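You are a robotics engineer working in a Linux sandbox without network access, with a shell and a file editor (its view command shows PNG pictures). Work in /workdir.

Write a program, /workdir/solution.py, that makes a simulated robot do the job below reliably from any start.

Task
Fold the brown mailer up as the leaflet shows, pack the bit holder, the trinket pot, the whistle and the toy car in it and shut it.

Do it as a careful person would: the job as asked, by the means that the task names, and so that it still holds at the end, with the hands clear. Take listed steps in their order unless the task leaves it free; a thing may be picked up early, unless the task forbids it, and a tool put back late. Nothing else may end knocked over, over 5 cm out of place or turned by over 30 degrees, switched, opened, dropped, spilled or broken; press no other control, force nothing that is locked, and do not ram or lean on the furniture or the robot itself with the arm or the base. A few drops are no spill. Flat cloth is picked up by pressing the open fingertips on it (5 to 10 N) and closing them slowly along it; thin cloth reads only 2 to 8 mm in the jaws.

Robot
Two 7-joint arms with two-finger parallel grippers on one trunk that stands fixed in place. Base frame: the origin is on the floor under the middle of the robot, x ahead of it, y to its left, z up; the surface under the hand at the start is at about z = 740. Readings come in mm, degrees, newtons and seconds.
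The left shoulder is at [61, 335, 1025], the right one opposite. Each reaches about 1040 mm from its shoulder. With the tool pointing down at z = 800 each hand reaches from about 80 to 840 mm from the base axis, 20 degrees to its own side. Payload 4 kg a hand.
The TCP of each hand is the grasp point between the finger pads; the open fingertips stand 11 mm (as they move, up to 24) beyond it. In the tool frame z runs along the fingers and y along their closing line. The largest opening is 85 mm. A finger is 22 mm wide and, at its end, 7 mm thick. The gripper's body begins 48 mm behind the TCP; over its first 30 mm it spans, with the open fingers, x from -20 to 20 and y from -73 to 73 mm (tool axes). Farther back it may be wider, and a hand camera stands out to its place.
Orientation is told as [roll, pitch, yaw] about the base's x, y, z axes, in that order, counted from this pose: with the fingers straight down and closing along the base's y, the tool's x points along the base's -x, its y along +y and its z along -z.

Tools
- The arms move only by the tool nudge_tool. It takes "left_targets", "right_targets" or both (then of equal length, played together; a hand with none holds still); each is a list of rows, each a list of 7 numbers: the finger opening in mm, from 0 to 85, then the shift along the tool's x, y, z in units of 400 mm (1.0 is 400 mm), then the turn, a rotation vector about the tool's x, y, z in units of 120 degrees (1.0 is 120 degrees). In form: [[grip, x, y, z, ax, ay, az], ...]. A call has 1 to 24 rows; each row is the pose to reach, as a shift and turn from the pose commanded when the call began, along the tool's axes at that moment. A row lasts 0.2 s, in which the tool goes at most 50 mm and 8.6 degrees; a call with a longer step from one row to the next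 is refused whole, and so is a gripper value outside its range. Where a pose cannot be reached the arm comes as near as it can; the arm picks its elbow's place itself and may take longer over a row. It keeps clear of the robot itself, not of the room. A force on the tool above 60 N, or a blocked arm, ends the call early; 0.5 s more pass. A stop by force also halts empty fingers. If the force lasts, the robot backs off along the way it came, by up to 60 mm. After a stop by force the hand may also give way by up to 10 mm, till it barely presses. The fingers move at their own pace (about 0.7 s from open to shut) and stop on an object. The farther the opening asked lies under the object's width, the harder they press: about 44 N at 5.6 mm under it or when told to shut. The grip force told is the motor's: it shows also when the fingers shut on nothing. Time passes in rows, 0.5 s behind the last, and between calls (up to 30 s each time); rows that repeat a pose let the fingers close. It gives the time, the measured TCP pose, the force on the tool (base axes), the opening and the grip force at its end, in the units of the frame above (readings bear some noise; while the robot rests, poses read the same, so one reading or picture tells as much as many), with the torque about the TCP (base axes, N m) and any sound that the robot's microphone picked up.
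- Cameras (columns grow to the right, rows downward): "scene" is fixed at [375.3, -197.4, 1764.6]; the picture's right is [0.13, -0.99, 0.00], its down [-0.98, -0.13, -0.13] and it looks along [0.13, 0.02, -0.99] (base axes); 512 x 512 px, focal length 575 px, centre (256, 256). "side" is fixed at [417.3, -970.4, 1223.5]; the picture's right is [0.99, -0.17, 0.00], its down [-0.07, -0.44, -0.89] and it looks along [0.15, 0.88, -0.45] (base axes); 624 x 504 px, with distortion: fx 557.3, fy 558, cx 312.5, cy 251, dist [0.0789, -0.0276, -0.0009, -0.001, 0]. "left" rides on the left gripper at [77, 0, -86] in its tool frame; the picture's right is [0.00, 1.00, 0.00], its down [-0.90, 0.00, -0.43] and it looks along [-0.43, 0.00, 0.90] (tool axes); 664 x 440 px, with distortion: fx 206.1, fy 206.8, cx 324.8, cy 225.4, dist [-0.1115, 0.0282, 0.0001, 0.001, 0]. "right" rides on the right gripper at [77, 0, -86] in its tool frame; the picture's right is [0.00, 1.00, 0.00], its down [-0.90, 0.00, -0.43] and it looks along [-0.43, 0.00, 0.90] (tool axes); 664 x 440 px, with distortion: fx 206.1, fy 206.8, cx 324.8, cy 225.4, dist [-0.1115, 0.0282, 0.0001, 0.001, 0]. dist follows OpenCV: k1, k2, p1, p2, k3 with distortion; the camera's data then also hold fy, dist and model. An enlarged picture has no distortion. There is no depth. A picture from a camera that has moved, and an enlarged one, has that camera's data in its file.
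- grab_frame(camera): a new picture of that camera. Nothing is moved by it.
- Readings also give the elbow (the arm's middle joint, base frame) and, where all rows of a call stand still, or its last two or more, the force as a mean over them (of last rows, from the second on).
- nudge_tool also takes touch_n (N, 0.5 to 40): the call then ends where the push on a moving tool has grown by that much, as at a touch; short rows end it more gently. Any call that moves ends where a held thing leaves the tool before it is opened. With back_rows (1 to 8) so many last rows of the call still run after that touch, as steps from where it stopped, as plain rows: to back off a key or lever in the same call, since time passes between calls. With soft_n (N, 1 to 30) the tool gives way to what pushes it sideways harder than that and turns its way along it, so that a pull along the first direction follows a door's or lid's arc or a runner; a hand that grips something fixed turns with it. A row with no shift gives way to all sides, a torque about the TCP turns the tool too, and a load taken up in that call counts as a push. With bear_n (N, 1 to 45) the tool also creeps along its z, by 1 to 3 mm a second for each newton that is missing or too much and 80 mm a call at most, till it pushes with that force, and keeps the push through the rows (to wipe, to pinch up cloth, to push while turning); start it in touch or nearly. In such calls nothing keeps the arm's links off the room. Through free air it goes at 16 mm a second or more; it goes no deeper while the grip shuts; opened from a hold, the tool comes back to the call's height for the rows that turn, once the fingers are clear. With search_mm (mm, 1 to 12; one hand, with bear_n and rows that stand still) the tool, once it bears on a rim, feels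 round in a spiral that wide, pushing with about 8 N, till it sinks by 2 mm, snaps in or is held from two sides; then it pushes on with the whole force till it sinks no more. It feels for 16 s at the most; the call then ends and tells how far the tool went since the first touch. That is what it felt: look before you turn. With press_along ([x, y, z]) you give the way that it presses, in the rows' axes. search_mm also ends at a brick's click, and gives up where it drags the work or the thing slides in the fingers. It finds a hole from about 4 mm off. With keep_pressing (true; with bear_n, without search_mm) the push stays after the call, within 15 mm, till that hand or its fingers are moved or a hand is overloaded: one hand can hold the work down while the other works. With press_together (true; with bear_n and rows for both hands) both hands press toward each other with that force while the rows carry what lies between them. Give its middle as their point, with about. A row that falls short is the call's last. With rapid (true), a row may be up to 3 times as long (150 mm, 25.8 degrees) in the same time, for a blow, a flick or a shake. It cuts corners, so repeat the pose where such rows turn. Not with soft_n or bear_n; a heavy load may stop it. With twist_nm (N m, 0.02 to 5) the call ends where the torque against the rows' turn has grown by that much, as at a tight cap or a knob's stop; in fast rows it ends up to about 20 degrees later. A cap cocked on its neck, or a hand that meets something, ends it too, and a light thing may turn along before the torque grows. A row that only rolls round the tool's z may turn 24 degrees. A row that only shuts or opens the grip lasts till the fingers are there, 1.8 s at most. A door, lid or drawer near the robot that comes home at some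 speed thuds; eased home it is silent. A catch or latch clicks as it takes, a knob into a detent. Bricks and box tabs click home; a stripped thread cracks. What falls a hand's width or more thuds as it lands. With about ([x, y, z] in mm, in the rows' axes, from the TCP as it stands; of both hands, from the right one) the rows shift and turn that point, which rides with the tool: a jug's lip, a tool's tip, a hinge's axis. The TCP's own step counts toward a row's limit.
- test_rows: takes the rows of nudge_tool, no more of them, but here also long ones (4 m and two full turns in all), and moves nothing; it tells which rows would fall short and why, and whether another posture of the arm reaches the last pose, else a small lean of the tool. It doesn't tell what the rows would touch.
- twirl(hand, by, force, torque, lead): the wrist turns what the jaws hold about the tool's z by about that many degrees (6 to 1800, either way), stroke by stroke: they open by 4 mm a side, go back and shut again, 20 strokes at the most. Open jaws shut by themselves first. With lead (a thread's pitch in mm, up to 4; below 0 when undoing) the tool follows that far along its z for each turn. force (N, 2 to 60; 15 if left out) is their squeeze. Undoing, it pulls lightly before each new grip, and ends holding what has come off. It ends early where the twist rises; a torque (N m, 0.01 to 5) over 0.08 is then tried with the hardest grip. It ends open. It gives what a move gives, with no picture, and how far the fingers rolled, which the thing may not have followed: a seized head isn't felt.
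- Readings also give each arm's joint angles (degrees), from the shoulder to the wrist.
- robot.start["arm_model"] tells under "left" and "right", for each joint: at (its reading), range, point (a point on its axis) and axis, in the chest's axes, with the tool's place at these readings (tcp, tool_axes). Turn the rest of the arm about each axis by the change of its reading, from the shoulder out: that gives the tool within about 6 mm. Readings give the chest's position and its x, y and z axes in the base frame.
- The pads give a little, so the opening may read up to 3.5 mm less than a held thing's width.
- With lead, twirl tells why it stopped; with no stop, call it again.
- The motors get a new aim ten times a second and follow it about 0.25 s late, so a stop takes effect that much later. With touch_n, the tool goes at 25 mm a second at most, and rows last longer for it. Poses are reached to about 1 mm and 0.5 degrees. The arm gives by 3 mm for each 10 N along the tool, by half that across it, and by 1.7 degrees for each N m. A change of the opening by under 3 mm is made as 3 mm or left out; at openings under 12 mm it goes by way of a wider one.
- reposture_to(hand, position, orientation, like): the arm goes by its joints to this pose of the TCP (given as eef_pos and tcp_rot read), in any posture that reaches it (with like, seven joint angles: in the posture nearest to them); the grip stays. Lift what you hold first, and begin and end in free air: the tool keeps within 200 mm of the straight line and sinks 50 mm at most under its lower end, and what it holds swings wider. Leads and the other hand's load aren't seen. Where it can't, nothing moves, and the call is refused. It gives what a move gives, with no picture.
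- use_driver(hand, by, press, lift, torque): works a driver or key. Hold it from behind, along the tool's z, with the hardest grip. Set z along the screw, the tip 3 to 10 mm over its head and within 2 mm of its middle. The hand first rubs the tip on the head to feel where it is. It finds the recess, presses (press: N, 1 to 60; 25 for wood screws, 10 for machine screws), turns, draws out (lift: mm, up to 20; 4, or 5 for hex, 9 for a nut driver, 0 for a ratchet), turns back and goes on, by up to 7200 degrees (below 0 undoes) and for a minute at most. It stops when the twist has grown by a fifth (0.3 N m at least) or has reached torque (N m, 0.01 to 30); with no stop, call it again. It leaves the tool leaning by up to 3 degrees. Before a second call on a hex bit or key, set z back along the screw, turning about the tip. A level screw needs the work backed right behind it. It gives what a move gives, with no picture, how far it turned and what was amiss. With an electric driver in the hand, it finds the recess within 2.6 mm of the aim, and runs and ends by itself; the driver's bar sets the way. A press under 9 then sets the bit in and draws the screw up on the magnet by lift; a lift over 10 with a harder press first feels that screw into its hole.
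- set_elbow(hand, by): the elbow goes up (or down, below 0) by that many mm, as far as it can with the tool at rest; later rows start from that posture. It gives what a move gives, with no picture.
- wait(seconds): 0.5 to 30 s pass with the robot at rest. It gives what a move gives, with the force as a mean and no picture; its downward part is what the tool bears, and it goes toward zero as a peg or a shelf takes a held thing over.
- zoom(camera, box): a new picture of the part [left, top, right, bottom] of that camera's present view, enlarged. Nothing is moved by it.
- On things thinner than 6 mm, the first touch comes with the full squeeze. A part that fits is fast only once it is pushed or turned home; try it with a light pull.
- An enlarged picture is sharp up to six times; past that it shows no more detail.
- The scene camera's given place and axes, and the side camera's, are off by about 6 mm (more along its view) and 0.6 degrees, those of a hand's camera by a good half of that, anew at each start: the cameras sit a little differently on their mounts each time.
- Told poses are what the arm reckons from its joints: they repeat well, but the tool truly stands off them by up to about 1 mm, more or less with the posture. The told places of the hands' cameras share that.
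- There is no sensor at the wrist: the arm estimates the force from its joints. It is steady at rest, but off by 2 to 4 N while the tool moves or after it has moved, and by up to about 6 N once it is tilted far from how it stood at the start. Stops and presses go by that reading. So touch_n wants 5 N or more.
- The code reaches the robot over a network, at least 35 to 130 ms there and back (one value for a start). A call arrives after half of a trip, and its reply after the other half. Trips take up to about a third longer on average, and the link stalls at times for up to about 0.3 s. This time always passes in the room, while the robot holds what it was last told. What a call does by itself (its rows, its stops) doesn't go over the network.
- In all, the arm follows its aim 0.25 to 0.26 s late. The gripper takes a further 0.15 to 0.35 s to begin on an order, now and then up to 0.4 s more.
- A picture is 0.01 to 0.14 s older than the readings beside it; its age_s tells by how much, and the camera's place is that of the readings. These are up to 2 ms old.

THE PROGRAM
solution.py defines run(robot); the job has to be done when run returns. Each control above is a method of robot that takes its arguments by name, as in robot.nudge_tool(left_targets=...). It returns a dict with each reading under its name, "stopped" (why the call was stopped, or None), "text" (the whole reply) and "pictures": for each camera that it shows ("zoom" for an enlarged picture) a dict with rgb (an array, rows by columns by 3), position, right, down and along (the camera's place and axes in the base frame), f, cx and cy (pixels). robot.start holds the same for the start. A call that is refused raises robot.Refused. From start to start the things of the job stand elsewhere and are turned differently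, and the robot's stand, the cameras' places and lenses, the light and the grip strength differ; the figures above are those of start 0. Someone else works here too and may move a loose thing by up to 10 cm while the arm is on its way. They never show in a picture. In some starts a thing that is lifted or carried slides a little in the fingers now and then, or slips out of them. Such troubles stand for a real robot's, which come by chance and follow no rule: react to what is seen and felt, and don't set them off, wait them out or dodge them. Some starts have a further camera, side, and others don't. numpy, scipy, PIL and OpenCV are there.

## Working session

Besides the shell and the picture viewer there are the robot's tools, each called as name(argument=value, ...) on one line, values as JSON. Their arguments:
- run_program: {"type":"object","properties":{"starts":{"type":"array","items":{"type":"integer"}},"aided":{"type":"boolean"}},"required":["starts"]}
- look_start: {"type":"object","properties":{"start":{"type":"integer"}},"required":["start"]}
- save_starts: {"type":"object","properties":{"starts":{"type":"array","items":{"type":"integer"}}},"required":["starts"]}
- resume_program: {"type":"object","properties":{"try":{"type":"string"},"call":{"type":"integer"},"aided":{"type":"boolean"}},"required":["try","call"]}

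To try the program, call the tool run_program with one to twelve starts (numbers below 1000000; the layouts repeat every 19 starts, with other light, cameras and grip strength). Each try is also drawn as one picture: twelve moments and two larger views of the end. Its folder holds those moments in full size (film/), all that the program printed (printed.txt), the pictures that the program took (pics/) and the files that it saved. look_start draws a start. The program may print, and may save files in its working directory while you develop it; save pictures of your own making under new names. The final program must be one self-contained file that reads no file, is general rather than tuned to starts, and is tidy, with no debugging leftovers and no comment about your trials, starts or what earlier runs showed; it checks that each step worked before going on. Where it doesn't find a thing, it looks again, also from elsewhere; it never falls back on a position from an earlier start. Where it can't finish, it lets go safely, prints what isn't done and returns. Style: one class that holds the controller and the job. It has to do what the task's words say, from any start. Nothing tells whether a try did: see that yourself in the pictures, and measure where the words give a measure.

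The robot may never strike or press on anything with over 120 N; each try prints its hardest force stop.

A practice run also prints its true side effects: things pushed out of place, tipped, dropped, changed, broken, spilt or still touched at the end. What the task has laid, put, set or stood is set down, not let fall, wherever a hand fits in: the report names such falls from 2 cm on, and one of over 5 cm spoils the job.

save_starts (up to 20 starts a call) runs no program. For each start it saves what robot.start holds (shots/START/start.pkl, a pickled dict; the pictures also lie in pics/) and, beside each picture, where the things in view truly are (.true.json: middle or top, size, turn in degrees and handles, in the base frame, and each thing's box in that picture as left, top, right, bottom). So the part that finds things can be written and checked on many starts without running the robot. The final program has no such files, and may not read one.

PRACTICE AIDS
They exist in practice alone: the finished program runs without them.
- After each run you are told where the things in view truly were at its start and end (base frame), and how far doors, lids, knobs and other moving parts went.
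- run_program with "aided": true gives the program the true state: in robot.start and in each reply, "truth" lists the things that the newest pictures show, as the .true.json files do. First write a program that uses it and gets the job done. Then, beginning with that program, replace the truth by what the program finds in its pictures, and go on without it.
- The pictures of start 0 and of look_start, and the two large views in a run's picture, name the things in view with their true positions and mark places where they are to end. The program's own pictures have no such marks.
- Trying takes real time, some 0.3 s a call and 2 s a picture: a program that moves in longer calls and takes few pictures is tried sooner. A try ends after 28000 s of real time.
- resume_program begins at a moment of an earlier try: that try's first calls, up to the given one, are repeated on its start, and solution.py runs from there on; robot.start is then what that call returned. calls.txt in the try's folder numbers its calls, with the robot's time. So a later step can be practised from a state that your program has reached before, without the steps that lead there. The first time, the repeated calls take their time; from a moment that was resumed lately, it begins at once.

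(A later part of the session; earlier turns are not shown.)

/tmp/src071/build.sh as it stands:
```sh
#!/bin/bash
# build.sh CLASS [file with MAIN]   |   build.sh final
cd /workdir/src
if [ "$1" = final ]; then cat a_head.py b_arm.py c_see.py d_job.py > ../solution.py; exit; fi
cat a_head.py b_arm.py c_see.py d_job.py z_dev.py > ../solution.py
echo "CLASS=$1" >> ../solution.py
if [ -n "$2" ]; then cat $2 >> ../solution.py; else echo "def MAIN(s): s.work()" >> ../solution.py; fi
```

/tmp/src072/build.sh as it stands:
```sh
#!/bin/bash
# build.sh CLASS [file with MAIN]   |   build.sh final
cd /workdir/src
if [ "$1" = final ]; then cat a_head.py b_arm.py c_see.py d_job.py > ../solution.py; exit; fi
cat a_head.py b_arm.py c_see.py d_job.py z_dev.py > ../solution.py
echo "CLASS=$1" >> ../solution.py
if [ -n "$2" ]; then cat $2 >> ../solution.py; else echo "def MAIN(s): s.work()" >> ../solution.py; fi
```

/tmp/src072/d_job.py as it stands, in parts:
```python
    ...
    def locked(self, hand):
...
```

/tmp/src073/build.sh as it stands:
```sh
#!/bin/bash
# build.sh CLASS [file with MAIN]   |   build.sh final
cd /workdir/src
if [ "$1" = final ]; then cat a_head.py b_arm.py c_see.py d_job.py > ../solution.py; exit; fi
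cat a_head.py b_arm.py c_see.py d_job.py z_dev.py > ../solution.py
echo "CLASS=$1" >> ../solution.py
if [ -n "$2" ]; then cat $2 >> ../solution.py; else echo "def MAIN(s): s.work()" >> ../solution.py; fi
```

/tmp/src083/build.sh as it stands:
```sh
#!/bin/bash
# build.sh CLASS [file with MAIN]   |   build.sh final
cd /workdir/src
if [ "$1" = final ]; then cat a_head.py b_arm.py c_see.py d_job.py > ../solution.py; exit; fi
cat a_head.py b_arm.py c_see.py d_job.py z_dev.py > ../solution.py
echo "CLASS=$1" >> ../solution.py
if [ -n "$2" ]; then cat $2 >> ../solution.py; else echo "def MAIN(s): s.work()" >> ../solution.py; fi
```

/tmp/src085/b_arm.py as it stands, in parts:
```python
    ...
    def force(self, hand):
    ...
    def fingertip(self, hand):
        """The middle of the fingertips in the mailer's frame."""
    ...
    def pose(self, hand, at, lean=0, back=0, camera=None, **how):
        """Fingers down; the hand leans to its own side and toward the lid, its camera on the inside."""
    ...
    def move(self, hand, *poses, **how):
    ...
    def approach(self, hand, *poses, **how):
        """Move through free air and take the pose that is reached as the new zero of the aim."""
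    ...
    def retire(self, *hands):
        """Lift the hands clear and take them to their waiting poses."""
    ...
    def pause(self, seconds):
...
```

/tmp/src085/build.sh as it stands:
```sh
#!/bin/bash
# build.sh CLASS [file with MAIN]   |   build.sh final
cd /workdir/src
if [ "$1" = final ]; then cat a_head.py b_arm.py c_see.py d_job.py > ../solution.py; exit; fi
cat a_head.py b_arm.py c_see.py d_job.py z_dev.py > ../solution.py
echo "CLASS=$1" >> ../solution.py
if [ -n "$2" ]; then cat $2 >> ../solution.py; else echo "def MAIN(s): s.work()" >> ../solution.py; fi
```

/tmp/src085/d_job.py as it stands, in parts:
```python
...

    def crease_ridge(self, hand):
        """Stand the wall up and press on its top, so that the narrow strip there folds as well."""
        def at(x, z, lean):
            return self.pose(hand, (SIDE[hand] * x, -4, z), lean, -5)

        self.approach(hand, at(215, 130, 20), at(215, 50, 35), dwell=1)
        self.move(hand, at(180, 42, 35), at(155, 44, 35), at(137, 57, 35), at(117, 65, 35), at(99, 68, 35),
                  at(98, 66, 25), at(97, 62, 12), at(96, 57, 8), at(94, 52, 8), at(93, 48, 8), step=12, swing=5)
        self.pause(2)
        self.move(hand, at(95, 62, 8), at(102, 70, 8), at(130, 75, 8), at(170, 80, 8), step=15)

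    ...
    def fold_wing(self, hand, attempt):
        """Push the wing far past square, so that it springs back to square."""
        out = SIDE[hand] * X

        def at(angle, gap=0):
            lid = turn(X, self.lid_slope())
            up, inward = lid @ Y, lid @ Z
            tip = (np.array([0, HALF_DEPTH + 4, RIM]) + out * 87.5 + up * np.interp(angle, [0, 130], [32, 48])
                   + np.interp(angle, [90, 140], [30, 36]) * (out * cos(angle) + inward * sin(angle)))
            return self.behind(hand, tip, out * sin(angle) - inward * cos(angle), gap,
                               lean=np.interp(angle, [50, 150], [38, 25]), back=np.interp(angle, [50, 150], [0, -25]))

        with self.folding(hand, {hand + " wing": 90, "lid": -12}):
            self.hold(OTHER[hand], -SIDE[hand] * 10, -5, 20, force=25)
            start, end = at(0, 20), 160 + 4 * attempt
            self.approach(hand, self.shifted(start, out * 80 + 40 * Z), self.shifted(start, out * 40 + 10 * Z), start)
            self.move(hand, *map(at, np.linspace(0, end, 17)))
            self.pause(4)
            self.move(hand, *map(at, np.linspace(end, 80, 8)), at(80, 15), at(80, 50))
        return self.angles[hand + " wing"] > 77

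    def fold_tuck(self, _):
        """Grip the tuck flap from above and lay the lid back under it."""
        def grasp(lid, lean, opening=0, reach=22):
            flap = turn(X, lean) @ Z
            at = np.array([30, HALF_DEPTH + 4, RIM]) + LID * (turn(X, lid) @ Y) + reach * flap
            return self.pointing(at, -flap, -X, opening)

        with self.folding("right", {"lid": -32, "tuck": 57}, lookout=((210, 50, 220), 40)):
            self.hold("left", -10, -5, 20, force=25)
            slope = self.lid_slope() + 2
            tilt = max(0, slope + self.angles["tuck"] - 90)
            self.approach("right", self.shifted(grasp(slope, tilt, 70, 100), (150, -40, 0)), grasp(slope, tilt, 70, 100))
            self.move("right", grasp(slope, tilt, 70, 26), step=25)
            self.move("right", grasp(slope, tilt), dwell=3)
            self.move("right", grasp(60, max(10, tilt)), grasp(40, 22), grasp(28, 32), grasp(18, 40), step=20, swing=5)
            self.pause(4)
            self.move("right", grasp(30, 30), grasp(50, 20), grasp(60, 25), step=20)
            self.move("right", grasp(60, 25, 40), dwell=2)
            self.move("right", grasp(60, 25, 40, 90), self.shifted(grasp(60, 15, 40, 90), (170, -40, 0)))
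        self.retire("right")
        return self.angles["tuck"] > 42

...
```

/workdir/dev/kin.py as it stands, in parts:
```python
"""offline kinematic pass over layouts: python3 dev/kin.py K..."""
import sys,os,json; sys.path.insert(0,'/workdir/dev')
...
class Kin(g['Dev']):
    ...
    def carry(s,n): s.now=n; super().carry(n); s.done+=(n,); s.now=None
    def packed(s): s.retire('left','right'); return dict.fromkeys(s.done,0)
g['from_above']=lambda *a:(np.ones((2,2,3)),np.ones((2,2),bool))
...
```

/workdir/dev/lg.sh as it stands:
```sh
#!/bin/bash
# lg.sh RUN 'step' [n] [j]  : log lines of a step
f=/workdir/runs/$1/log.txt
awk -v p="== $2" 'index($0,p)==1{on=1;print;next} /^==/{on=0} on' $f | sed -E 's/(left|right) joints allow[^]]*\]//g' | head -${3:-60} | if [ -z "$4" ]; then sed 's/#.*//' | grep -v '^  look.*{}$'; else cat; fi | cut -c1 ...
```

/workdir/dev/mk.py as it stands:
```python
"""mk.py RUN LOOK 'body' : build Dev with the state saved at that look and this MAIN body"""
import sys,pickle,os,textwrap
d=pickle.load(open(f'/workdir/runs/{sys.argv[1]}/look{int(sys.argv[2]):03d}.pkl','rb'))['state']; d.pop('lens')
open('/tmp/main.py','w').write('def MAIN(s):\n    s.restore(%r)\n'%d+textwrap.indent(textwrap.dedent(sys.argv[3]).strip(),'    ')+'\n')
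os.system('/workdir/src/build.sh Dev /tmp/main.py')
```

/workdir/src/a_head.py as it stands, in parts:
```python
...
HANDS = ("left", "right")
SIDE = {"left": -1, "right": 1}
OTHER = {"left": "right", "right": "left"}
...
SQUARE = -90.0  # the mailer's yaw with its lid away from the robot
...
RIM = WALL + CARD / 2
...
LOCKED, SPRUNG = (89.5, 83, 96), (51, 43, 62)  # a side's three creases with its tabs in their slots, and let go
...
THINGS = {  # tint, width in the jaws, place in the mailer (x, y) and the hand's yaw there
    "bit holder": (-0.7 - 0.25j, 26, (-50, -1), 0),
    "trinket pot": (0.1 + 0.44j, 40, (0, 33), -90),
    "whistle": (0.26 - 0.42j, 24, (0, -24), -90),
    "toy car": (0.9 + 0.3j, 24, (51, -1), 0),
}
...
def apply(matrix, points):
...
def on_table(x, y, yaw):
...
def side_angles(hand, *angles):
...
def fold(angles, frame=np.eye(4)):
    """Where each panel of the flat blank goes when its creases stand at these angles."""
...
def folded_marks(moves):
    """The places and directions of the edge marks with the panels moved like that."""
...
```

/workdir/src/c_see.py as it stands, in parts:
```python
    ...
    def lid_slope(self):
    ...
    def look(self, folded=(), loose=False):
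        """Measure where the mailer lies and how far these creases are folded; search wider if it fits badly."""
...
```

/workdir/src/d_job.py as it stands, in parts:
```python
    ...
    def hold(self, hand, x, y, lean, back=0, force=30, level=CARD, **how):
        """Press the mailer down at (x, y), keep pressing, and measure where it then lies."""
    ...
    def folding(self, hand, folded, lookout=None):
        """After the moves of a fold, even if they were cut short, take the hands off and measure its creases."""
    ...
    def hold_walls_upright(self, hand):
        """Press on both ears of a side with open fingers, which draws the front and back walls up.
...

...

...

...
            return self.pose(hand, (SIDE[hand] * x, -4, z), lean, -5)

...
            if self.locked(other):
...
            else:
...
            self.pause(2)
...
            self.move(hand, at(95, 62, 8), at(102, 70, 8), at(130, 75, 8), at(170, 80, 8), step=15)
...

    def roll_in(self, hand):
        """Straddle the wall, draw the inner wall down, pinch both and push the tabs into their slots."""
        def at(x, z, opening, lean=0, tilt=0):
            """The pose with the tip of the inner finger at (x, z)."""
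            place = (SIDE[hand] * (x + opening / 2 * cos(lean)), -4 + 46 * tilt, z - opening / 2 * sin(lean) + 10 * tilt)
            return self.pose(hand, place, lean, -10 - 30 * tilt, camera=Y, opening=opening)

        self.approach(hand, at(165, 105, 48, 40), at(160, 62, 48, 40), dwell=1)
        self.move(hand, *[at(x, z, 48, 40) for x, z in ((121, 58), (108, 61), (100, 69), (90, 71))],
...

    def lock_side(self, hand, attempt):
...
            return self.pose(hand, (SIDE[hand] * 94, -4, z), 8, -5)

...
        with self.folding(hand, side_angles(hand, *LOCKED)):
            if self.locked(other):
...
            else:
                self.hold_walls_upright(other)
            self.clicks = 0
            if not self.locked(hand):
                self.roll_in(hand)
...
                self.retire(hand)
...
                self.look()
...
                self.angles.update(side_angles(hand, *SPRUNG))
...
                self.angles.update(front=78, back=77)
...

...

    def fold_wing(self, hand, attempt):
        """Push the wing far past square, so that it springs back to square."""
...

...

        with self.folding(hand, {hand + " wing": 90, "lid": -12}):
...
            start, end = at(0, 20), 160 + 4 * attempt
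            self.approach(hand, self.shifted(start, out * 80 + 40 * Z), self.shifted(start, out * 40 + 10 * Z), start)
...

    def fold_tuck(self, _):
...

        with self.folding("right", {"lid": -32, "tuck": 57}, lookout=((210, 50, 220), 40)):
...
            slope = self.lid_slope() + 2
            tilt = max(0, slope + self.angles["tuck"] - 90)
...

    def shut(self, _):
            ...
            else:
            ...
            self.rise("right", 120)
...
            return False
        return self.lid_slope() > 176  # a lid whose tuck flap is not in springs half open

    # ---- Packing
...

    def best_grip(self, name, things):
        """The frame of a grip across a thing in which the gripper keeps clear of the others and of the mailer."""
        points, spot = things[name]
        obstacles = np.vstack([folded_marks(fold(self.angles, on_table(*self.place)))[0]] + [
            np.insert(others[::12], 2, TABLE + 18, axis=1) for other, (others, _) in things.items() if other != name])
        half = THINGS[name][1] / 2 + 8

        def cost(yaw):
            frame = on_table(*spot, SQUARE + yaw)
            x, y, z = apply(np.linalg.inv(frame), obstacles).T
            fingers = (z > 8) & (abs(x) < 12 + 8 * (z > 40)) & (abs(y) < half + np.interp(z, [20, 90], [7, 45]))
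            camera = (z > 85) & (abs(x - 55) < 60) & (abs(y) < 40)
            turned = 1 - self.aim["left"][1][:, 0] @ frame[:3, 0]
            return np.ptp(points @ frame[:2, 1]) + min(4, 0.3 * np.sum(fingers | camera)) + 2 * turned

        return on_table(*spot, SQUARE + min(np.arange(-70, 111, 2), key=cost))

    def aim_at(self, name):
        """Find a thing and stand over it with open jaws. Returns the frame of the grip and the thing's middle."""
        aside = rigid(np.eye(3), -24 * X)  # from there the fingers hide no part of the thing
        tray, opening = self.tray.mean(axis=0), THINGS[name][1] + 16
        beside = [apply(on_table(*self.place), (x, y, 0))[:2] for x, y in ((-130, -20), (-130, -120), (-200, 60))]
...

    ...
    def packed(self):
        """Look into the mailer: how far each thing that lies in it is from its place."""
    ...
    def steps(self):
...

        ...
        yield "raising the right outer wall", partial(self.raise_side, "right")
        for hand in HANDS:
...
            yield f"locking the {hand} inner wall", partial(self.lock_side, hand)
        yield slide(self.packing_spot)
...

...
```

```bash
cd /workdir; grep -n "KDTree\|def shares_of" src/a_head.py | head; python3 - <<'E'
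p='src/d_job.py'; s=open(p).read()
old=s[s.index("    def crease_ridge(self, hand):"):s.index("    def roll_in(self, hand):")]
new='''    def hold_ridge(self, hand):
        self.hold(hand, SIDE[hand] * 94, -4, 8, -5, force=22, level=RIM + 3)

    def on_ridge(self, hand):
        """Whether the fingertips bear on a level strip at the top of that side's wall."""
        x, _, z = self.fingertip(hand)
        return abs(abs(x) - 92) < 4 and abs(z - RIM - 1.5) < 2.5 and self.force(hand)[2] > 10

    def crease_ridge(self, hand, attempt):
        """Stand the outer wall up and press on its top, so that the narrow strip there folds as well."""
        def at(x, z, lean=35):
            return self.pose(hand, (SIDE[hand] * x, -4, z), lean, -5)

        other, creased = OTHER[hand], False
        with self.folding(hand, side_angles(hand, *SPRUNG)):
            if self.locked(other):
                self.hold_ridge(other)
            else:
                self.hold(other, SIDE[other] * 40, 0, 20, force=35)
            self.approach(hand, at(232, 130, 20), at(232, 38), dwell=1)
            self.move(hand, at(200, 19), at(182, 19), at(166, 31), at(155, 44), at(137, 57), at(117, 65), at(99, 68),
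                      at(98, 66, 25), at(97, 62, 12), at(96, 57, 8), at(94, 52, 8), at(93, 48 - attempt, 8), step=12, swing=5)
            self.pause(2)
            creased = self.on_ridge(hand)
            self.move(hand, at(95, 62, 8), at(102, 70, 8), at(130, 75, 8), at(170, 80, 8), step=15)
        return creased or attempt > 1

'''
s=s.replace(old,new)
old=s[s.index("    def lock_side(self, hand, attempt):"):s.index("    def fold_wing(self")]
new='''    def lock_side(self, hand, attempt):
        """Fold the inner wall down over the ears, press its tabs home and feel whether the wall stands."""
        def over_ridge(z):
            return self.pose(hand, (SIDE[hand] * 94, -4, z), 8, -5)

        other, firm = OTHER[hand], False
        home = {**side_angles(hand, *LOCKED), f"{hand} front ear": 89, f"{hand} back ear": 89, "front": 88, "back": 88}
        with self.folding(hand, side_angles(hand, *LOCKED)):
            if self.locked(other):
                self.hold_ridge(other)
            else:
                self.hold_walls_upright(other)
            self.clicks = 0
            if not self.locked(hand):
                self.roll_in(hand)
            if self.clicks or self.locked(hand):
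                self.retire(hand)
                self.angles.update(home)
                self.look()
                self.approach(hand, over_ridge(125))
                self.move(hand, over_ridge(64), step=15)
                self.move(hand, over_ridge(48 - 2 * attempt), step=3, dwell=2)
                firm = self.on_ridge(hand)
            if not firm:
                self.angles.update(side_angles(hand, *SPRUNG))
            if not firm and not self.locked(other):
                self.angles.update(front=78, back=77)
        if firm and self.angles[hand + " outer"] > 70:
            self.angles.update(home)
        return firm and self.locked(hand)

    def hold_by_lid(self, hand):
        """Hold the base down with the hand turned out of the way of the lid's wings."""
        self.hold(hand, -SIDE[hand] * 10, -5, 15, -10, force=25, camera=-0.36 * SIDE[hand] * X - Y)

'''
s=s.replace(old,new)
s=s.replace("            self.hold(OTHER[hand], -SIDE[hand] * 10, -5, 20, force=25)\n","            self.hold_by_lid(OTHER[hand])\n")
s=s.replace('            self.hold("left", -10, -5, 20, force=25)\n','            self.hold_by_lid("left")\n')
s=s.replace('''        for hand in HANDS:
            yield f"locking the {hand} inner wall"''','''        for hand in HANDS:
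            yield f"creasing the top of the {hand} wall", partial(self.crease_ridge, hand)
            yield f"locking the {hand} inner wall"''')
s=s.replace('''        return self.lid_slope() > 176  # a lid whose tuck flap is not in springs half open
''','''        if self.lid_slope() > 160 and self.packed():
            self.angles.update(lid=-20, tuck=60)
            self.look({"lid": 30, "tuck": 75})
            return False
        return self.lid_slope() > 176  # a lid whose tuck flap is not in springs half open
''')
old=s[s.index("    def best_grip"):s.index("    def aim_at")]
new='''    def best_grip(self, name, things):
        """The frame of a grip across a thing in which the gripper keeps clear of the others and of the mailer."""
        points, spot = things[name]
        mailer = folded_marks(fold(self.angles, on_table(*self.place)))[0]
        others = np.vstack([np.empty((0, 2))] + [seen[::6] for other, (seen, _) in things.items() if other != name])
        half = THINGS[name][1] / 2 + 8

        def cost(yaw):
            frame = on_table(*spot, SQUARE + yaw)
            x, y, z = abs(apply(np.linalg.inv(frame), mailer) - (0, 0, 0)).T
            fingers = (z > 8) & (x < 12 + 8 * (z > 40)) & (y < half + np.interp(z, [20, 90], [7, 45]))
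            camera = (z > 85) & (abs(apply(np.linalg.inv(frame), mailer)[:, 0] - 55) < 60) & (y < 40)
            x, y = abs((others - spot) @ frame[:2, :2]).T
            crowded = np.sum((x < 15) & (y < half + 10))
            turned = 1 - self.aim["left"][1][:, 0] @ frame[:3, 0]
            failed = sum(np.allclose(frame, bad, atol=0.25, rtol=0.02) for bad in self.bad_grips)
            return np.ptp(points @ frame[:2, 1]) + min(4, 0.3 * np.sum(fingers | camera)) + min(8, crowded) + 2 * turned + 5 * failed

        return on_table(*spot, SQUARE + min(np.arange(-70, 111, 2), key=cost))

'''
open('/tmp/new_grip.txt','w').write(new)
open(p,'w').write(s)
E
```

```text
12:from scipy.spatial import KDTree
224:def shares_of(pixels, spacing):
227:    return 1 / np.maximum(0, 1 - KDTree(points).query(points, k=6)[0] / spacing).sum(axis=1)
```

```bash
cd /workdir; python3 - <<'E'
p='src/d_job.py'; s=open(p).read()
old=s[s.index("    def best_grip"):s.index("    def aim_at")]
new='''    def best_grip(self, name, things):
        """The frame of a grip across a thing in which the gripper keeps clear of the others and of the mailer."""
        points, spot = things[name]
        mailer = folded_marks(fold(self.angles, on_table(*self.place)))[0]
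        others = np.vstack([np.empty((0, 2)), *(area for other, (area, _) in things.items() if other != name)])
        half = THINGS[name][1] / 2 + 8

        def cost(yaw):
            frame = on_table(*spot, SQUARE + yaw)
            x, y, z = apply(np.linalg.inv(frame), mailer).T
            fingers = (z > 8) & (abs(x) < 12 + 8 * (z > 40)) & (abs(y) < half + np.interp(z, [20, 90], [7, 45]))
            camera = (z > 85) & (abs(x - 55) < 60) & (abs(y) < 40)
            crowded = np.all(abs((others - spot) @ frame[:2, :2]) < (15, half + 10), axis=1)
            turned = 1 - self.aim["left"][1][:, 0] @ frame[:3, 0]
            return (np.ptp(points @ frame[:2, 1]) + min(4, 0.3 * np.sum(fingers | camera))
                    + min(8, 0.15 * np.sum(crowded)) + 2 * turned)

        return on_table(*spot, SQUARE + min(np.arange(-70, 111, 2), key=cost))

'''
s=s.replace(old,new); open(p,'w').write(s)
p='dev/kin.py'; s=open(p).read()
s=s.replace("    done=()\n","    done=()\n    def on_ridge(s,h): return True\n").replace("return dict.fromkeys(s.done,0)","return dict.fromkeys(s.done,0) if s.lid_slope()<160 else {}")
open(p,'w').write(s)
E
src/build.sh Dev; (python3 dev/kin.py 0 1 2 3 4 5 6 7 8 9 > /tmp/k1.txt 2>&1 &); python3 dev/kin.py 10 11 12 13 14 15 16 17 18 > /tmp/k2.txt 2>&1; sleep 8; cat /tmp/k1.txt /tmp/k2.txt | grep -v '^The mailer is' | cut -c1-250
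```

```text
0 t 734 tray [505.5  70. ] elbow>120: {} bad {}
1 t 690 tray [509.  132.5] elbow>120: {} bad {}
2 t 694 tray [510.  137.5] elbow>120: {} bad {}
3 t 693 tray [505.5 170. ] elbow>120: {} bad {}
4 t 694 tray [503.5 137.5] elbow>120: {} bad {}
5 t 684 tray [456.5 177. ] elbow>120: {} bad {}
6 t 679 tray [447.5 218. ] elbow>120: {} bad {}
7 t 703 tray [505.5 164. ] elbow>120: {} bad {}
8 t 704 tray [406.  165.5] elbow>120: {} bad {('locking the right inner wall', 'right'): '[ 18.  43.  -8. 142. -27. -47.   4.]'}
9 t 679 tray [502.5 178. ] elbow>120: {} bad {}
10 t 690 tray [555.5 270. ] elbow>120: {} bad {}
11 t 688 tray [556.5 169.5] elbow>120: {} bad {}
12 t 702 tray [459.5 165.5] elbow>120: {} bad {}
13 t 689 tray [451.5 238.5] elbow>120: {} bad {}
14 t 708 tray [513. 181.] elbow>120: {} bad {}
15 t 694 tray [506. 113.] elbow>120: {} bad {}
16 t 699 tray [554.5 164. ] elbow>120: {} bad {}
17 t 692 tray [502.5  71.5] elbow>120: {} bad {}
18 t 679 tray [551.5 175. ] elbow>120: {} bad {}
```

```bash
cd /workdir; python3 dev/mk.py 085_start58 36 "s.skip='creasing the top of the left'; s.work()"; grep -n '== locking the left' runs/085_start{58,94}/log.txt; grep -B1 '== locking the left' runs/085_start94/log.txt | cut -c1-60
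```

```text
runs/085_start58/log.txt:214:== locking the left inner wall call 240
runs/085_start94/log.txt:214:== locking the left inner wall call 240
  look 36 q [0.72] [522.6, -124.1, -90.4] err [1.1, -0.4, -0
== locking the left inner wall call 240
```

resume_program(try="085_start58", call=240, aided=true)

```text
start 58: the program ran to its end; ended at 956 s after 341 calls; force stops 0; side effects: none; picture: runs/086_start58/film.png
truly, at the start (base frame, mm): brown mailer middle [398.0, -312.0, 741.0], turned -85.0 degrees; bit holder middle [435.0, 142.0, 753.0], turned -98.0 degrees; brown mailer inside top [402.0, -311.0, 743.0], turned -85.0 degrees; trinket pot middle [530.0, 109.0, 753.0], turned -91.0 degrees; whistle middle [487.0, 154.0, 752.0], turned -106.0 degrees; toy car middle [594.0, 123.0, 754.0], turned -95.0 degrees; brown mailer lid middle [576.0, -297.0, 741.0], turned to 0.0 degrees (shut 90.0, open 0.0); brown mailer back wall middle [488.0, -304.0, 741.0], turned to -0.0 degrees (shut 90.0, open 0.0); brown mailer left lid wing middle [569.0, -189.0, 741.0], turned to 0.0 degrees (shut 90.0, open 0.0); order tray middle [509.0, 133.0, 746.0], turned -101.0 degrees; brown mailer tuck flap middle [661.0, -290.0, 741.0], turned to -0.0 degrees (shut 90.0, open 0.0); brown mailer right lid wing middle [587.0, -405.0, 741.0], turned to 0.0 degrees (shut 90.0, open 0.0); brown mailer left back ear middle [477.0, -183.0, 741.0], turned to 0.0 degrees (shut 90.0, open 0.0); brown mailer right back ear middle [496.0, -426.0, 741.0], turned to 0.0 degrees (shut 90.0, open 0.0); brown mailer left outer wall middle [387.0, -185.0, 741.0], turned to 0.0 degrees (shut 90.0, open 0.0); brown mailer right outer wall middle [408.0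, -439.0, 741.0], turned to 0.0 degrees (shut 90.0, open 0.0)
truly, at the end (base frame, mm): brown mailer middle [501.0, -132.0, 741.0], turned -94.0 degrees; bit holder middle [504.0, -82.0, 752.0], turned -94.0 degrees; brown mailer inside top [505.0, -132.0, 743.0], turned -94.0 degrees; trinket pot middle [534.0, -135.0, 752.0], turned 145.0 degrees; whistle middle [476.0, -127.0, 751.0], turned -169.0 degrees; toy car middle [496.0, -185.0, 753.0], turned -94.0 degrees; brown mailer left wall top middle [508.0, -37.0, 800.0], turned to 80.7 degrees (shut 90.0, open 0.0); brown mailer right wall top middle [494.0, -227.0, 800.0], turned to 84.2 degrees (shut 90.0, open 0.0); brown mailer left outer wall middle [508.0, -34.0, 771.0], turned to 89.6 degrees (shut 90.0, open 0.0); brown mailer right outer wall middle [494.0, -230.0, 771.0], turned to 89.5 degrees (shut 90.0, open 0.0); order tray middle [510.0, 133.0, 746.0], turned -101.0 degrees; brown mailer left lid wing middle [507.0, -46.0, 776.0], turned to 90.5 degrees (shut 90.0, open 0.0); brown mailer left inner wall middle [507.0, -41.0, 772.0], turned to 98.5 degrees (shut 90.0, open 0.0); brown mailer left front ear middle [473.0, -35.0, 770.0], turned to 89.5 degrees (shut 90.0, open 0.0); brown mailer right lid wing middle [494.0, -219.0, 776.0], turned to 89.7 degrees (shut 90.0, open 0.0); brown mailer right front ear middle [459.0, -224.0, 770.0], turned to 89.5 degrees (shut 90.0, open 0.0)
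truly, parts that move: brown mailer lid turns from 90 (shut) to 0 (open) degrees: 0 at the start, -68.3 to 91.2 on the way, 91.1 at the end; brown mailer back wall turns from 90 (shut) to 0 (open) degrees: -0 at the start, -0 to 140.5 on the way, 91.1 at the end; brown mailer left lid wing turns from 90 (shut) to 0 (open) degrees: 0 at the start, 0 to 156.7 on the way, 90.5 at the end; brown mailer tuck flap turns from 90 (shut) to 0 (open) degrees: -0 at the start, -0 to 114.2 on the way, 88.4 at the end; brown mailer right lid wing turns from 90 (shut) to 0 (open) degrees: 0 at the start, -10.9 to 155.4 on the way, 89.7 at the end; brown mailer left back ear turns from 90 (shut) to 0 (open) degrees: 0 at the start, -12 to 129.6 on the way, 89.6 at the end; brown mailer right back ear turns from 90 (shut) to 0 (open) degrees: 0 at the start, -12 to 129.5 on the way, 89.5 at the end; brown mailer left outer wall turns from 90 (shut) to 0 (open) degrees: 0 at the start, 0 to 99.6 on the way, 89.6 at the end
FAILED creasing the top of the left wall calls 0 20
FAILED creasing the top of the left wall calls 20 39
The mailer is folded, packed and shut.
elbow 118 at 10 calls 339
```

```bash
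cd /workdir; grep -E '^==|FAILED|crease_ridge|roll_in|lock_side|look.*=' runs/086_start58/log.txt | sed 's/#.*//' | cut -c1-165 | head -75
```

```text
== creasing the top of the left wall call 0
[10] 405 crease_ridge L(-231.8,-2.6,36.6|-0,-1,-2|0)  
[11] 410 crease_ridge L(-87.6,-4.3,64.2|0,-5,20|0) back=68 front=69 LBE=119 LFE=121 LO=99 LT=35 LI=42 
[12] 413 crease_ridge L(-87.2,-4.2,64.2|1,-5,20|0) R(39.8,-0.1,5.7|0,-2,35|0) front=68 LFE=119 LO=100 LT=36 LI=41 
[13] 415 crease_ridge L(-169.8,-4.1,81.1|1,-0,-0|0) back=67 front=67 LO=56 LT=17 LI=32 
  look 3 q [0.71] [507.5, -181.2, -91.5] err [1.2, -0.5, 0.5] {LO=58/56, LT=-3/17, LI=49/32, front=69, back=68, lid=-17} 4.0s
FAILED creasing the top of the left wall
[30] 437 crease_ridge L(-232.6,-4.6,38.0|1,-0,1|0)  
[31] 442 crease_ridge L(-87.1,-3.5,64.9|0,-6,25|0) back=68 front=68 LBE=110 LFE=111 LO=97 LT=34 LI=43 
[32] 445 crease_ridge L(-86.3,-3.5,64.7|1,-5,24|0) R(40.3,0.3,5.7|-0,-2,33|0) front=69 LBE=112 LFE=112 LO=98 LI=42 
[33] 447 crease_ridge L(-170.0,-3.9,80.6|0,1,-2|0) front=68 LO=56 LT=17 LI=32 
  look 6 q [0.72] [506.7, -182.2, -91.6] err [1.2, -0.3, 0.4] {LO=58/56, LT=-2/17, LI=49/32, front=70, back=69, lid=-18} 3.0s
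FAILED creasing the top of the left wall
[49] 468 crease_ridge L(-232.2,-3.7,38.0|1,-1,-0|0)  
[50] 474 crease_ridge L(-86.9,-4.4,64.5|-3,-7,26|0) back=69 front=69 LBE=114 LFE=114 LO=98 LT=36 LI=41 
[51] 476 crease_ridge L(-86.6,-4.4,64.3|-2,-6,26|0) R(38.7,1.6,5.4|1,-2,35|0) LT=37 LI=39 
[52] 479 crease_ridge L(-170.0,-4.6,79.7|2,-1,-0|0) back=68 LFE=75 LO=56 LT=19 LI=32 
  look 9 q [0.7] [505.5, -182.6, -91.7] err [1.6, -0.5, 0.3] {LO=58/56, LT=-0/19, LI=48/32, front=70, back=70, lid=-18} 4.8s
== locking the left inner wall call 58
  look 11 q [0.64] [505.7, -182.4, -91.7] err [1.4, -0.3, 0.3] {front=82/81, back=83/82, lid=-19/-17} 2.0s
  look 12 q [0.62] [505.7, -182.4, -91.7] err [1.4, -0.2, 0.3] {front=86/85, back=87/85, lid=-19/-17} 2.0s
[72] 511 roll_in L(-179.4,-4.0,46.8|1,0,0|48) LFE=83 LO=49 RO=24 
[73] 514 roll_in L(-105.3,-3.6,56.9|-1,-1,1|49) LBE=90 LFE=90 LO=90 LT=29 LI=38 
[74] 517 roll_in L(-79.7,-4.4,56.3|1,0,1|50) LT=39 LI=56 
[75] 520 roll_in L(-85.2,-4.4,12.5|2,1,-1|30) LBE=89 LFE=89 LO=89 LT=77 LI=80 RO=28 box=(506,-182,-92,0) stopped in row 13 (left hand): the held thing left the tool;
[76] 521 roll_in L(-85.7,-4.4,12.6|2,0,-1|30) LO=88 LI=81 RO=29 
[77] 526 roll_in L(-93.1,-3.8,12.9|5,-0,-1|13) LBE=90 LFE=90 LO=90 LT=70 LI=106 RO=30 
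[78] 528 roll_in L(-94.9,-3.9,12.9|4,1,0|9) LI=110 
[79] 532 roll_in L(-94.8,-3.9,12.7|-2,-7,26|9)  
[80] 532 roll_in L(-94.9,-3.8,12.6|2,-2,9|9) LT=71 LI=109 
[81] 534 roll_in L(-94.8,-3.9,8.5|2,-1,-1|16) LI=108 
[82] 536 roll_in L(-94.8,42.3,25.5|0,1,-1|16)  
[83] 538 roll_in L(-93.8,41.6,13.1|0,-3,8|13) LT=80 LI=99 heard: click, click 
[84] 540 roll_in L(-94.9,42.2,12.8|0,-3,10|10) LI=100 RO=24 
[85] 543 roll_in L(-94.8,42.2,12.8|-1,-6,19|10)  
[86] 545 roll_in L(-94.6,42.2,13.3|1,1,1|22) LT=79 
[87] 546 roll_in L(-94.5,41.3,30.7|0,1,-2|22)  
[88] 547 roll_in L(-95.7,42.1,17.7|-1,0,-2|40)  
[89] 549 roll_in L(-96.5,-3.7,30.7|1,2,-3|85) RO=23 
[90] 551 roll_in L(-117.6,-3.5,110.6|2,1,-4|85)  
[96] 560 lock_side L(-94.4,-4.0,125.3|-1,-1,-0|0)  
[97] 561 lock_side L(-94.0,-4.0,63.7|2,-2,1|0)  
[98] 563 lock_side L(-92.1,-4.5,61.4|-3,-8,22|0) LT=80 LI=99 
  look 14 q [0.79] [506.3, -183.0, -92.0] err [0.9, 0.3, -0.0] {LO=91/90, LT=77/80, LI=96/99, front=87, back=88, lid=-19} 2.8s
== creasing the top of the right wall call 104
[114] 584 crease_ridge R(231.8,-5.3,38.3|-1,0,0|0)  
[115] 589 crease_ridge R(91.7,-3.2,60.9|2,-5,25|0) RBE=90 RFE=90 RO=90 RT=83 RI=30 
[116] 592 crease_ridge L(-93.3,-4.6,61.5|1,-1,22|0) R(91.7,-3.2,60.9|2,-5,25|0) RT=84 
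[117] 594 crease_ridge R(169.6,-3.9,80.3|0,-1,0|0) RFE=84 RO=48 RT=46 
  look 17 q [0.78] [505.4, -182.2, -91.4] err [1.1, 0.4, 0.6] {RO=49/46, RT=18/46, RI=58/30, front=88, back=89, lid=-19} 4.3s
== locking the right inner wall call 123
[133] 616 roll_in R(178.0,-4.6,46.0|-0,-0,1|48)  
[134] 622 roll_in R(79.7,-3.5,54.4|2,-2,0|48) LT=81 RBE=89 RFE=89 RO=86 RT=69 RI=40 
[135] 625 roll_in R(85.8,-3.5,12.0|-0,-1,0|32) RBE=90 RFE=90 RO=89 RT=98 RI=59 
[136] 629 roll_in R(94.6,-3.5,11.8|1,-1,-1|12) LI=98 RO=90 RT=80 RI=100 stopped in row 13 (right hand): the held thing left the tool; the commanded pose is now the m
[137] 630 roll_in R(94.6,-3.5,12.0|1,-0,-1|12)  
[138] 632 roll_in R(94.1,-3.9,12.1|0,0,-2|10) RT=81 RI=99 heard: click, click 
[139] 635 roll_in R(94.1,-2.6,8.1|1,-7,25|9) RT=82 RI=98 
[140] 636 roll_in R(94.1,-2.6,8.0|1,0,2|9) box=(506,-181,-91,0) 
[141] 638 roll_in R(94.9,-4.0,6.9|0,-2,-0|40) RI=97 
[142] 640 roll_in R(96.4,-4.4,29.9|1,-0,0|85) box=(506,-181,-92,0) 
[143] 642 roll_in R(117.9,-4.4,109.7|-1,0,-1|85)  
[148] 649 lock_side R(94.9,-3.5,125.3|1,1,-0|0)  
[149] 651 lock_side R(92.5,-4.1,64.4|1,0,-0|0)  
[150] 653 lock_side R(92.7,-3.6,60.5|-0,-7,23|0) RT=84 RI=95 box=(506,-181,-91,0) 
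  look 21 q [0.68] [503.5, -178.5, -90.4] err [1.5, 0.5, 0.6] {RO=91/90, RT=81/84, RI=92, front=88, back=88, lid=-14} 3.6s
== sliding the mailer into free room call 156
== folding the left wing call 169
  look 27 q [0.62] [502.8, -136.1, -93.3] err [1.2, -0.2, 0.7] {LW=91/91, lid=-5, front=88, back=88} 3.0s
== folding the right wing call 190
  look 30 q [0.63] [501.0, -134.6, -93.6] err [1.6, 0.1, 0.4] {RW=90/90, lid=-5, front=88, back=88} 3.3s
== folding the tuck flap call 209
  look 33 q [0.62] [500.4, -132.9, -94.2] err [0.9, -0.6, -0.2] {lid=-27, tuck=54/56, front=88, back=88} 3.2s
== packing the four things call 233
== shutting the lid call 311
```

```bash
cd /workdir; python3 - <<'E'
p='src/d_job.py'; s=open(p).read()
old=s[s.index("    def hold_ridge(self, hand):"):s.index("    def roll_in(self, hand):")]
new='''    def on_ridge(self, hand):
        """Whether the fingertips bear on a level strip at the top of that side's wall."""
        x, _, z = self.fingertip(hand)
        return abs(abs(x) - 92) < 4 and abs(z - RIM - 1.5) < 2.5 and self.force(hand)[2] > 10

    def crease_ridge(self, hand):
        """Stand the outer wall up and press on its top. Tells whether the narrow strip there has folded flat."""
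        def at(x, z, lean=35):
            return self.pose(hand, (SIDE[hand] * x, -4, z), lean, -5)

        self.approach(hand, at(232, 130, 20), at(232, 38), dwell=1)
        self.move(hand, at(200, 19), at(182, 19), at(166, 31), at(155, 44), at(137, 57), at(117, 65), at(99, 68),
                  at(98, 66, 25), at(97, 62, 12), at(96, 57, 8), at(94, 52, 8), at(93, 48, 8), step=12, swing=5)
        self.pause(2)
        flat = self.on_ridge(hand)
        self.move(hand, at(95, 62, 8), at(102, 70, 8), at(130, 75, 8), at(170, 80, 8), at(190, 110, 8), step=15)
        return flat

'''
s=s.replace(old,new)
old=s[s.index("            if self.locked(other):\n                self.hold_ridge(other)"):s.index("            if self.clicks or self.locked(hand):")]
new='''            if self.locked(other):
                self.hold(other, SIDE[other] * 94, -4, 8, -5, force=22, level=RIM + 3)
            elif not self.locked(hand):
                self.hold(other, SIDE[other] * 40, 0, 20, force=35)
                self.crease_ridge(hand)  # its first bend would push a lightly held mailer away
                self.retire(other)
                self.angles.update(side_angles(hand, 56, 17, 32))
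                self.hold_walls_upright(other)
            self.clicks = 0
            if not self.locked(hand) and (self.crease_ridge(hand) or attempt > 1):
                self.roll_in(hand)
'''
s=s.replace(old,new)
s=s.replace('''            yield f"creasing the top of the {hand} wall", partial(self.crease_ridge, hand)
''','')
open(p,'w').write(s)
E
sed -n '/def lock_side/,/def hold_by_lid/p' src/d_job.py; dev/lg.sh 086_start58 'folding the right wing' 22 | cut -c1-140;  dev/lg.sh 086_start58 'folding the tuck' 22 | cut -c1-140
```

```text
    def lock_side(self, hand, attempt):
        """Fold the inner wall down over the ears, press its tabs home and feel whether the wall stands."""
        def over_ridge(z):
            return self.pose(hand, (SIDE[hand] * 94, -4, z), 8, -5)

        other, firm = OTHER[hand], False
        home = {**side_angles(hand, *LOCKED), f"{hand} front ear": 89, f"{hand} back ear": 89, "front": 88, "back": 88}
        with self.folding(hand, side_angles(hand, *LOCKED)):
            if self.locked(other):
                self.hold(other, SIDE[other] * 94, -4, 8, -5, force=22, level=RIM + 3)
            elif not self.locked(hand):
                self.hold(other, SIDE[other] * 40, 0, 20, force=35)
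                self.crease_ridge(hand)  # its first bend would push a lightly held mailer away
                self.retire(other)
                self.angles.update(side_angles(hand, 56, 17, 32))
                self.hold_walls_upright(other)
            self.clicks = 0
            if not self.locked(hand) and (self.crease_ridge(hand) or attempt > 1):
                self.roll_in(hand)
            if self.clicks or self.locked(hand):
                self.retire(hand)
                self.angles.update(home)
                self.look()
                self.approach(hand, over_ridge(125))
                self.move(hand, over_ridge(64), step=15)
                self.move(hand, over_ridge(48 - 2 * attempt), step=3, dwell=2)
                firm = self.on_ridge(hand)
            if not firm:
                self.angles.update(side_angles(hand, *SPRUNG))
            if not firm and not self.locked(other):
                self.angles.update(front=78, back=77)
        if firm and self.angles[hand + " outer"] > 70:
            self.angles.update(home)
        return firm and self.locked(hand)

    def hold_by_lid(self, hand):
== folding the right wing call 190
[191] 718 hold L(9.0,-5.3,124.0|1,1,-3|0)  
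  look 28 q [0.57] [501.2, -136.6, -93.4] err [1.7, -1.7, 0.6] {} 1.2s
[194] 721 hold L(10.7,-5.0,81.1|-0,-0,-1|0)  
[195] 722 hold L(10.3,-5.2,9.3|0,-1,0|0)  
[196] 724 hold L(11.5,-5.0,3.5|-7,-8,25|0) box=(504,-136,-94,0) 
[197] 725 hold L(11.5,-4.9,3.6|-2,-2,24|0)  
  look 29 q [0.56] [502.5, -135.8, -94.3] err [-0.1, -1.5, -0.3] {} 0.9s
[200] 728 fold_wing R(117.8,98.5,85.6|-1,0,0|0) box=(504,-136,-93,0) 
[201] 732 fold_wing R(56.1,51.8,110.8|2,-2,-1|0) back=90 lid=-10 RW=155 
[202] 737 fold_wing L(12.5,-5.9,3.6|-2,-2,24|0) R(56.2,51.9,110.9|2,-2,-0|0) back=89 
[203] 740 fold_wing R(154.2,51.9,103.5|-1,-2,-0|0) RW=90 
[204] 741 retire R(153.9,52.0,145.0|0,1,-0|0)  
[205] 742 retire R(200.7,-15.0,164.9|1,-1,-0|0)  
[206] 745 retire L(10.6,-9.2,125.1|1,0,-1|0) lid=-8 box=(501,-133,-94,0) 
[207] 747 retire L(-199.8,-15.3,164.2|1,1,1|0)  
  look 30 q [0.63] [501.0, -134.6, -93.6] err [1.6, 0.1, 0.4] {RW=90/90, lid=-5, front=88, back=88} 3.3s
== folding the tuck flap call 209
[210] 754 hold L(9.5,-5.3,126.4|1,-1,-2|0)  
  look 31 q [0.63] [499.2, -135.0, -93.4] err [2.1, -1.7, 0.6] {} 1.0s
[213] 757 hold L(10.6,-5.4,79.7|2,1,-1|0)  
[214] 758 hold L(10.3,-5.2,8.2|2,0,1|0)  
[215] 760 hold L(11.1,-4.5,3.5|-6,-7,25|0) box=(502,-134,-94,0) 
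[216] 761 hold L(11.1,-4.6,3.5|-1,-2,24|0)  
  look 32 q [0.62] [500.7, -134.2, -94.5] err [0.3, -1.3, -0.5] {} 1.0s
[219] 765 fold_tuck R(30.6,79.6,279.0|2,-1,-1|70)  
[220] 767 fold_tuck R(28.9,77.9,204.7|2,-0,-1|70)  
[221] 769 fold_tuck R(28.6,78.5,200.0|1,-1,0|3) tuck=6 
[222] 771 fold_tuck R(28.0,165.3,114.8|2,-2,1|3) back=87 front=90 lid=-68 tuck=111 box=(503,-134,-94,0) 
[223] 776 fold_tuck L(12.2,-5.3,3.5|-1,-2,25|0) R(28.0,165.4,114.7|2,-2,1|3)  
[224] 778 fold_tuck R(28.9,115.5,182.5|0,-1,-1|3) back=90 lid=-31 tuck=56 box=(503,-135,-94,0) 
[225] 779 fold_tuck R(29.4,115.5,183.1|2,-2,-1|40)  
[226] 781 fold_tuck R(199.2,61.5,250.8|1,-2,-0|40)  
[227] 783 retire R(198.3,-15.0,166.3|-0,2,0|0)  
[228] 784 retire L(10.7,-9.4,126.5|-0,0,-2|0) lid=-32 box=(501,-132,-94,0) 
[229] 786 retire L(-199.3,-14.0,164.7|2,1,-0|0)  
[230] 788 folding R(209.9,49.9,218.8|1,1,-0|0)  
  look 33 q [0.62] [500.4, -132.9, -94.2] err [0.9, -0.6, -0.2] {lid=-27, tuck=54/56, front=88, back=88} 3.2s
[233] 792 retire R(200.4,-14.7,164.3|0,0,1|0)  
```

```bash
cd /workdir; ls; ls src dev; wc -l src/*.py; cat src/build.sh; ls runs 2>/dev/null | tail -20
```

```text
dev
pics
runs
shots
solution.py
src
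start0
dev:
clr.py
e1.py
e10.py
e11.py
e12.py
e2.py
e3.py
e4.py
e5.py
e6.py
e7.py
e8.py
e9.py
fake.py
fk.py
kin.py
lg.sh
lib.py
locks.py
looks.py
m_rp.py
mk.py
mont.py
rect.py
remeasure.py
t1.py
top.py
track.py
trep.py
vis.py

src:
a_head.py
b_arm.py
build.sh
c_see.py
d_job.py
z_dev.py
  302 src/a_head.py
  167 src/b_arm.py
  216 src/c_see.py
  602 src/d_job.py
   92 src/z_dev.py
 1379 total
#!/bin/bash
# build.sh CLASS [file with MAIN]   |   build.sh final
cd /workdir/src
if [ "$1" = final ]; then cat a_head.py b_arm.py c_see.py d_job.py > ../solution.py; exit; fi
cat a_head.py b_arm.py c_see.py d_job.py z_dev.py > ../solution.py
echo "CLASS=$1" >> ../solution.py
if [ -n "$2" ]; then cat $2 >> ../solution.py; else echo "def MAIN(s): s.work()" >> ../solution.py; fi
083_start58
083_start60
083_start61
083_start62
083_start64
083_start66
083_start67
083_start69
084_start46
085_start106
085_start109
085_start58
085_start62
085_start64
085_start91
085_start92
085_start94
085_start95
085_start97
086_start58
```

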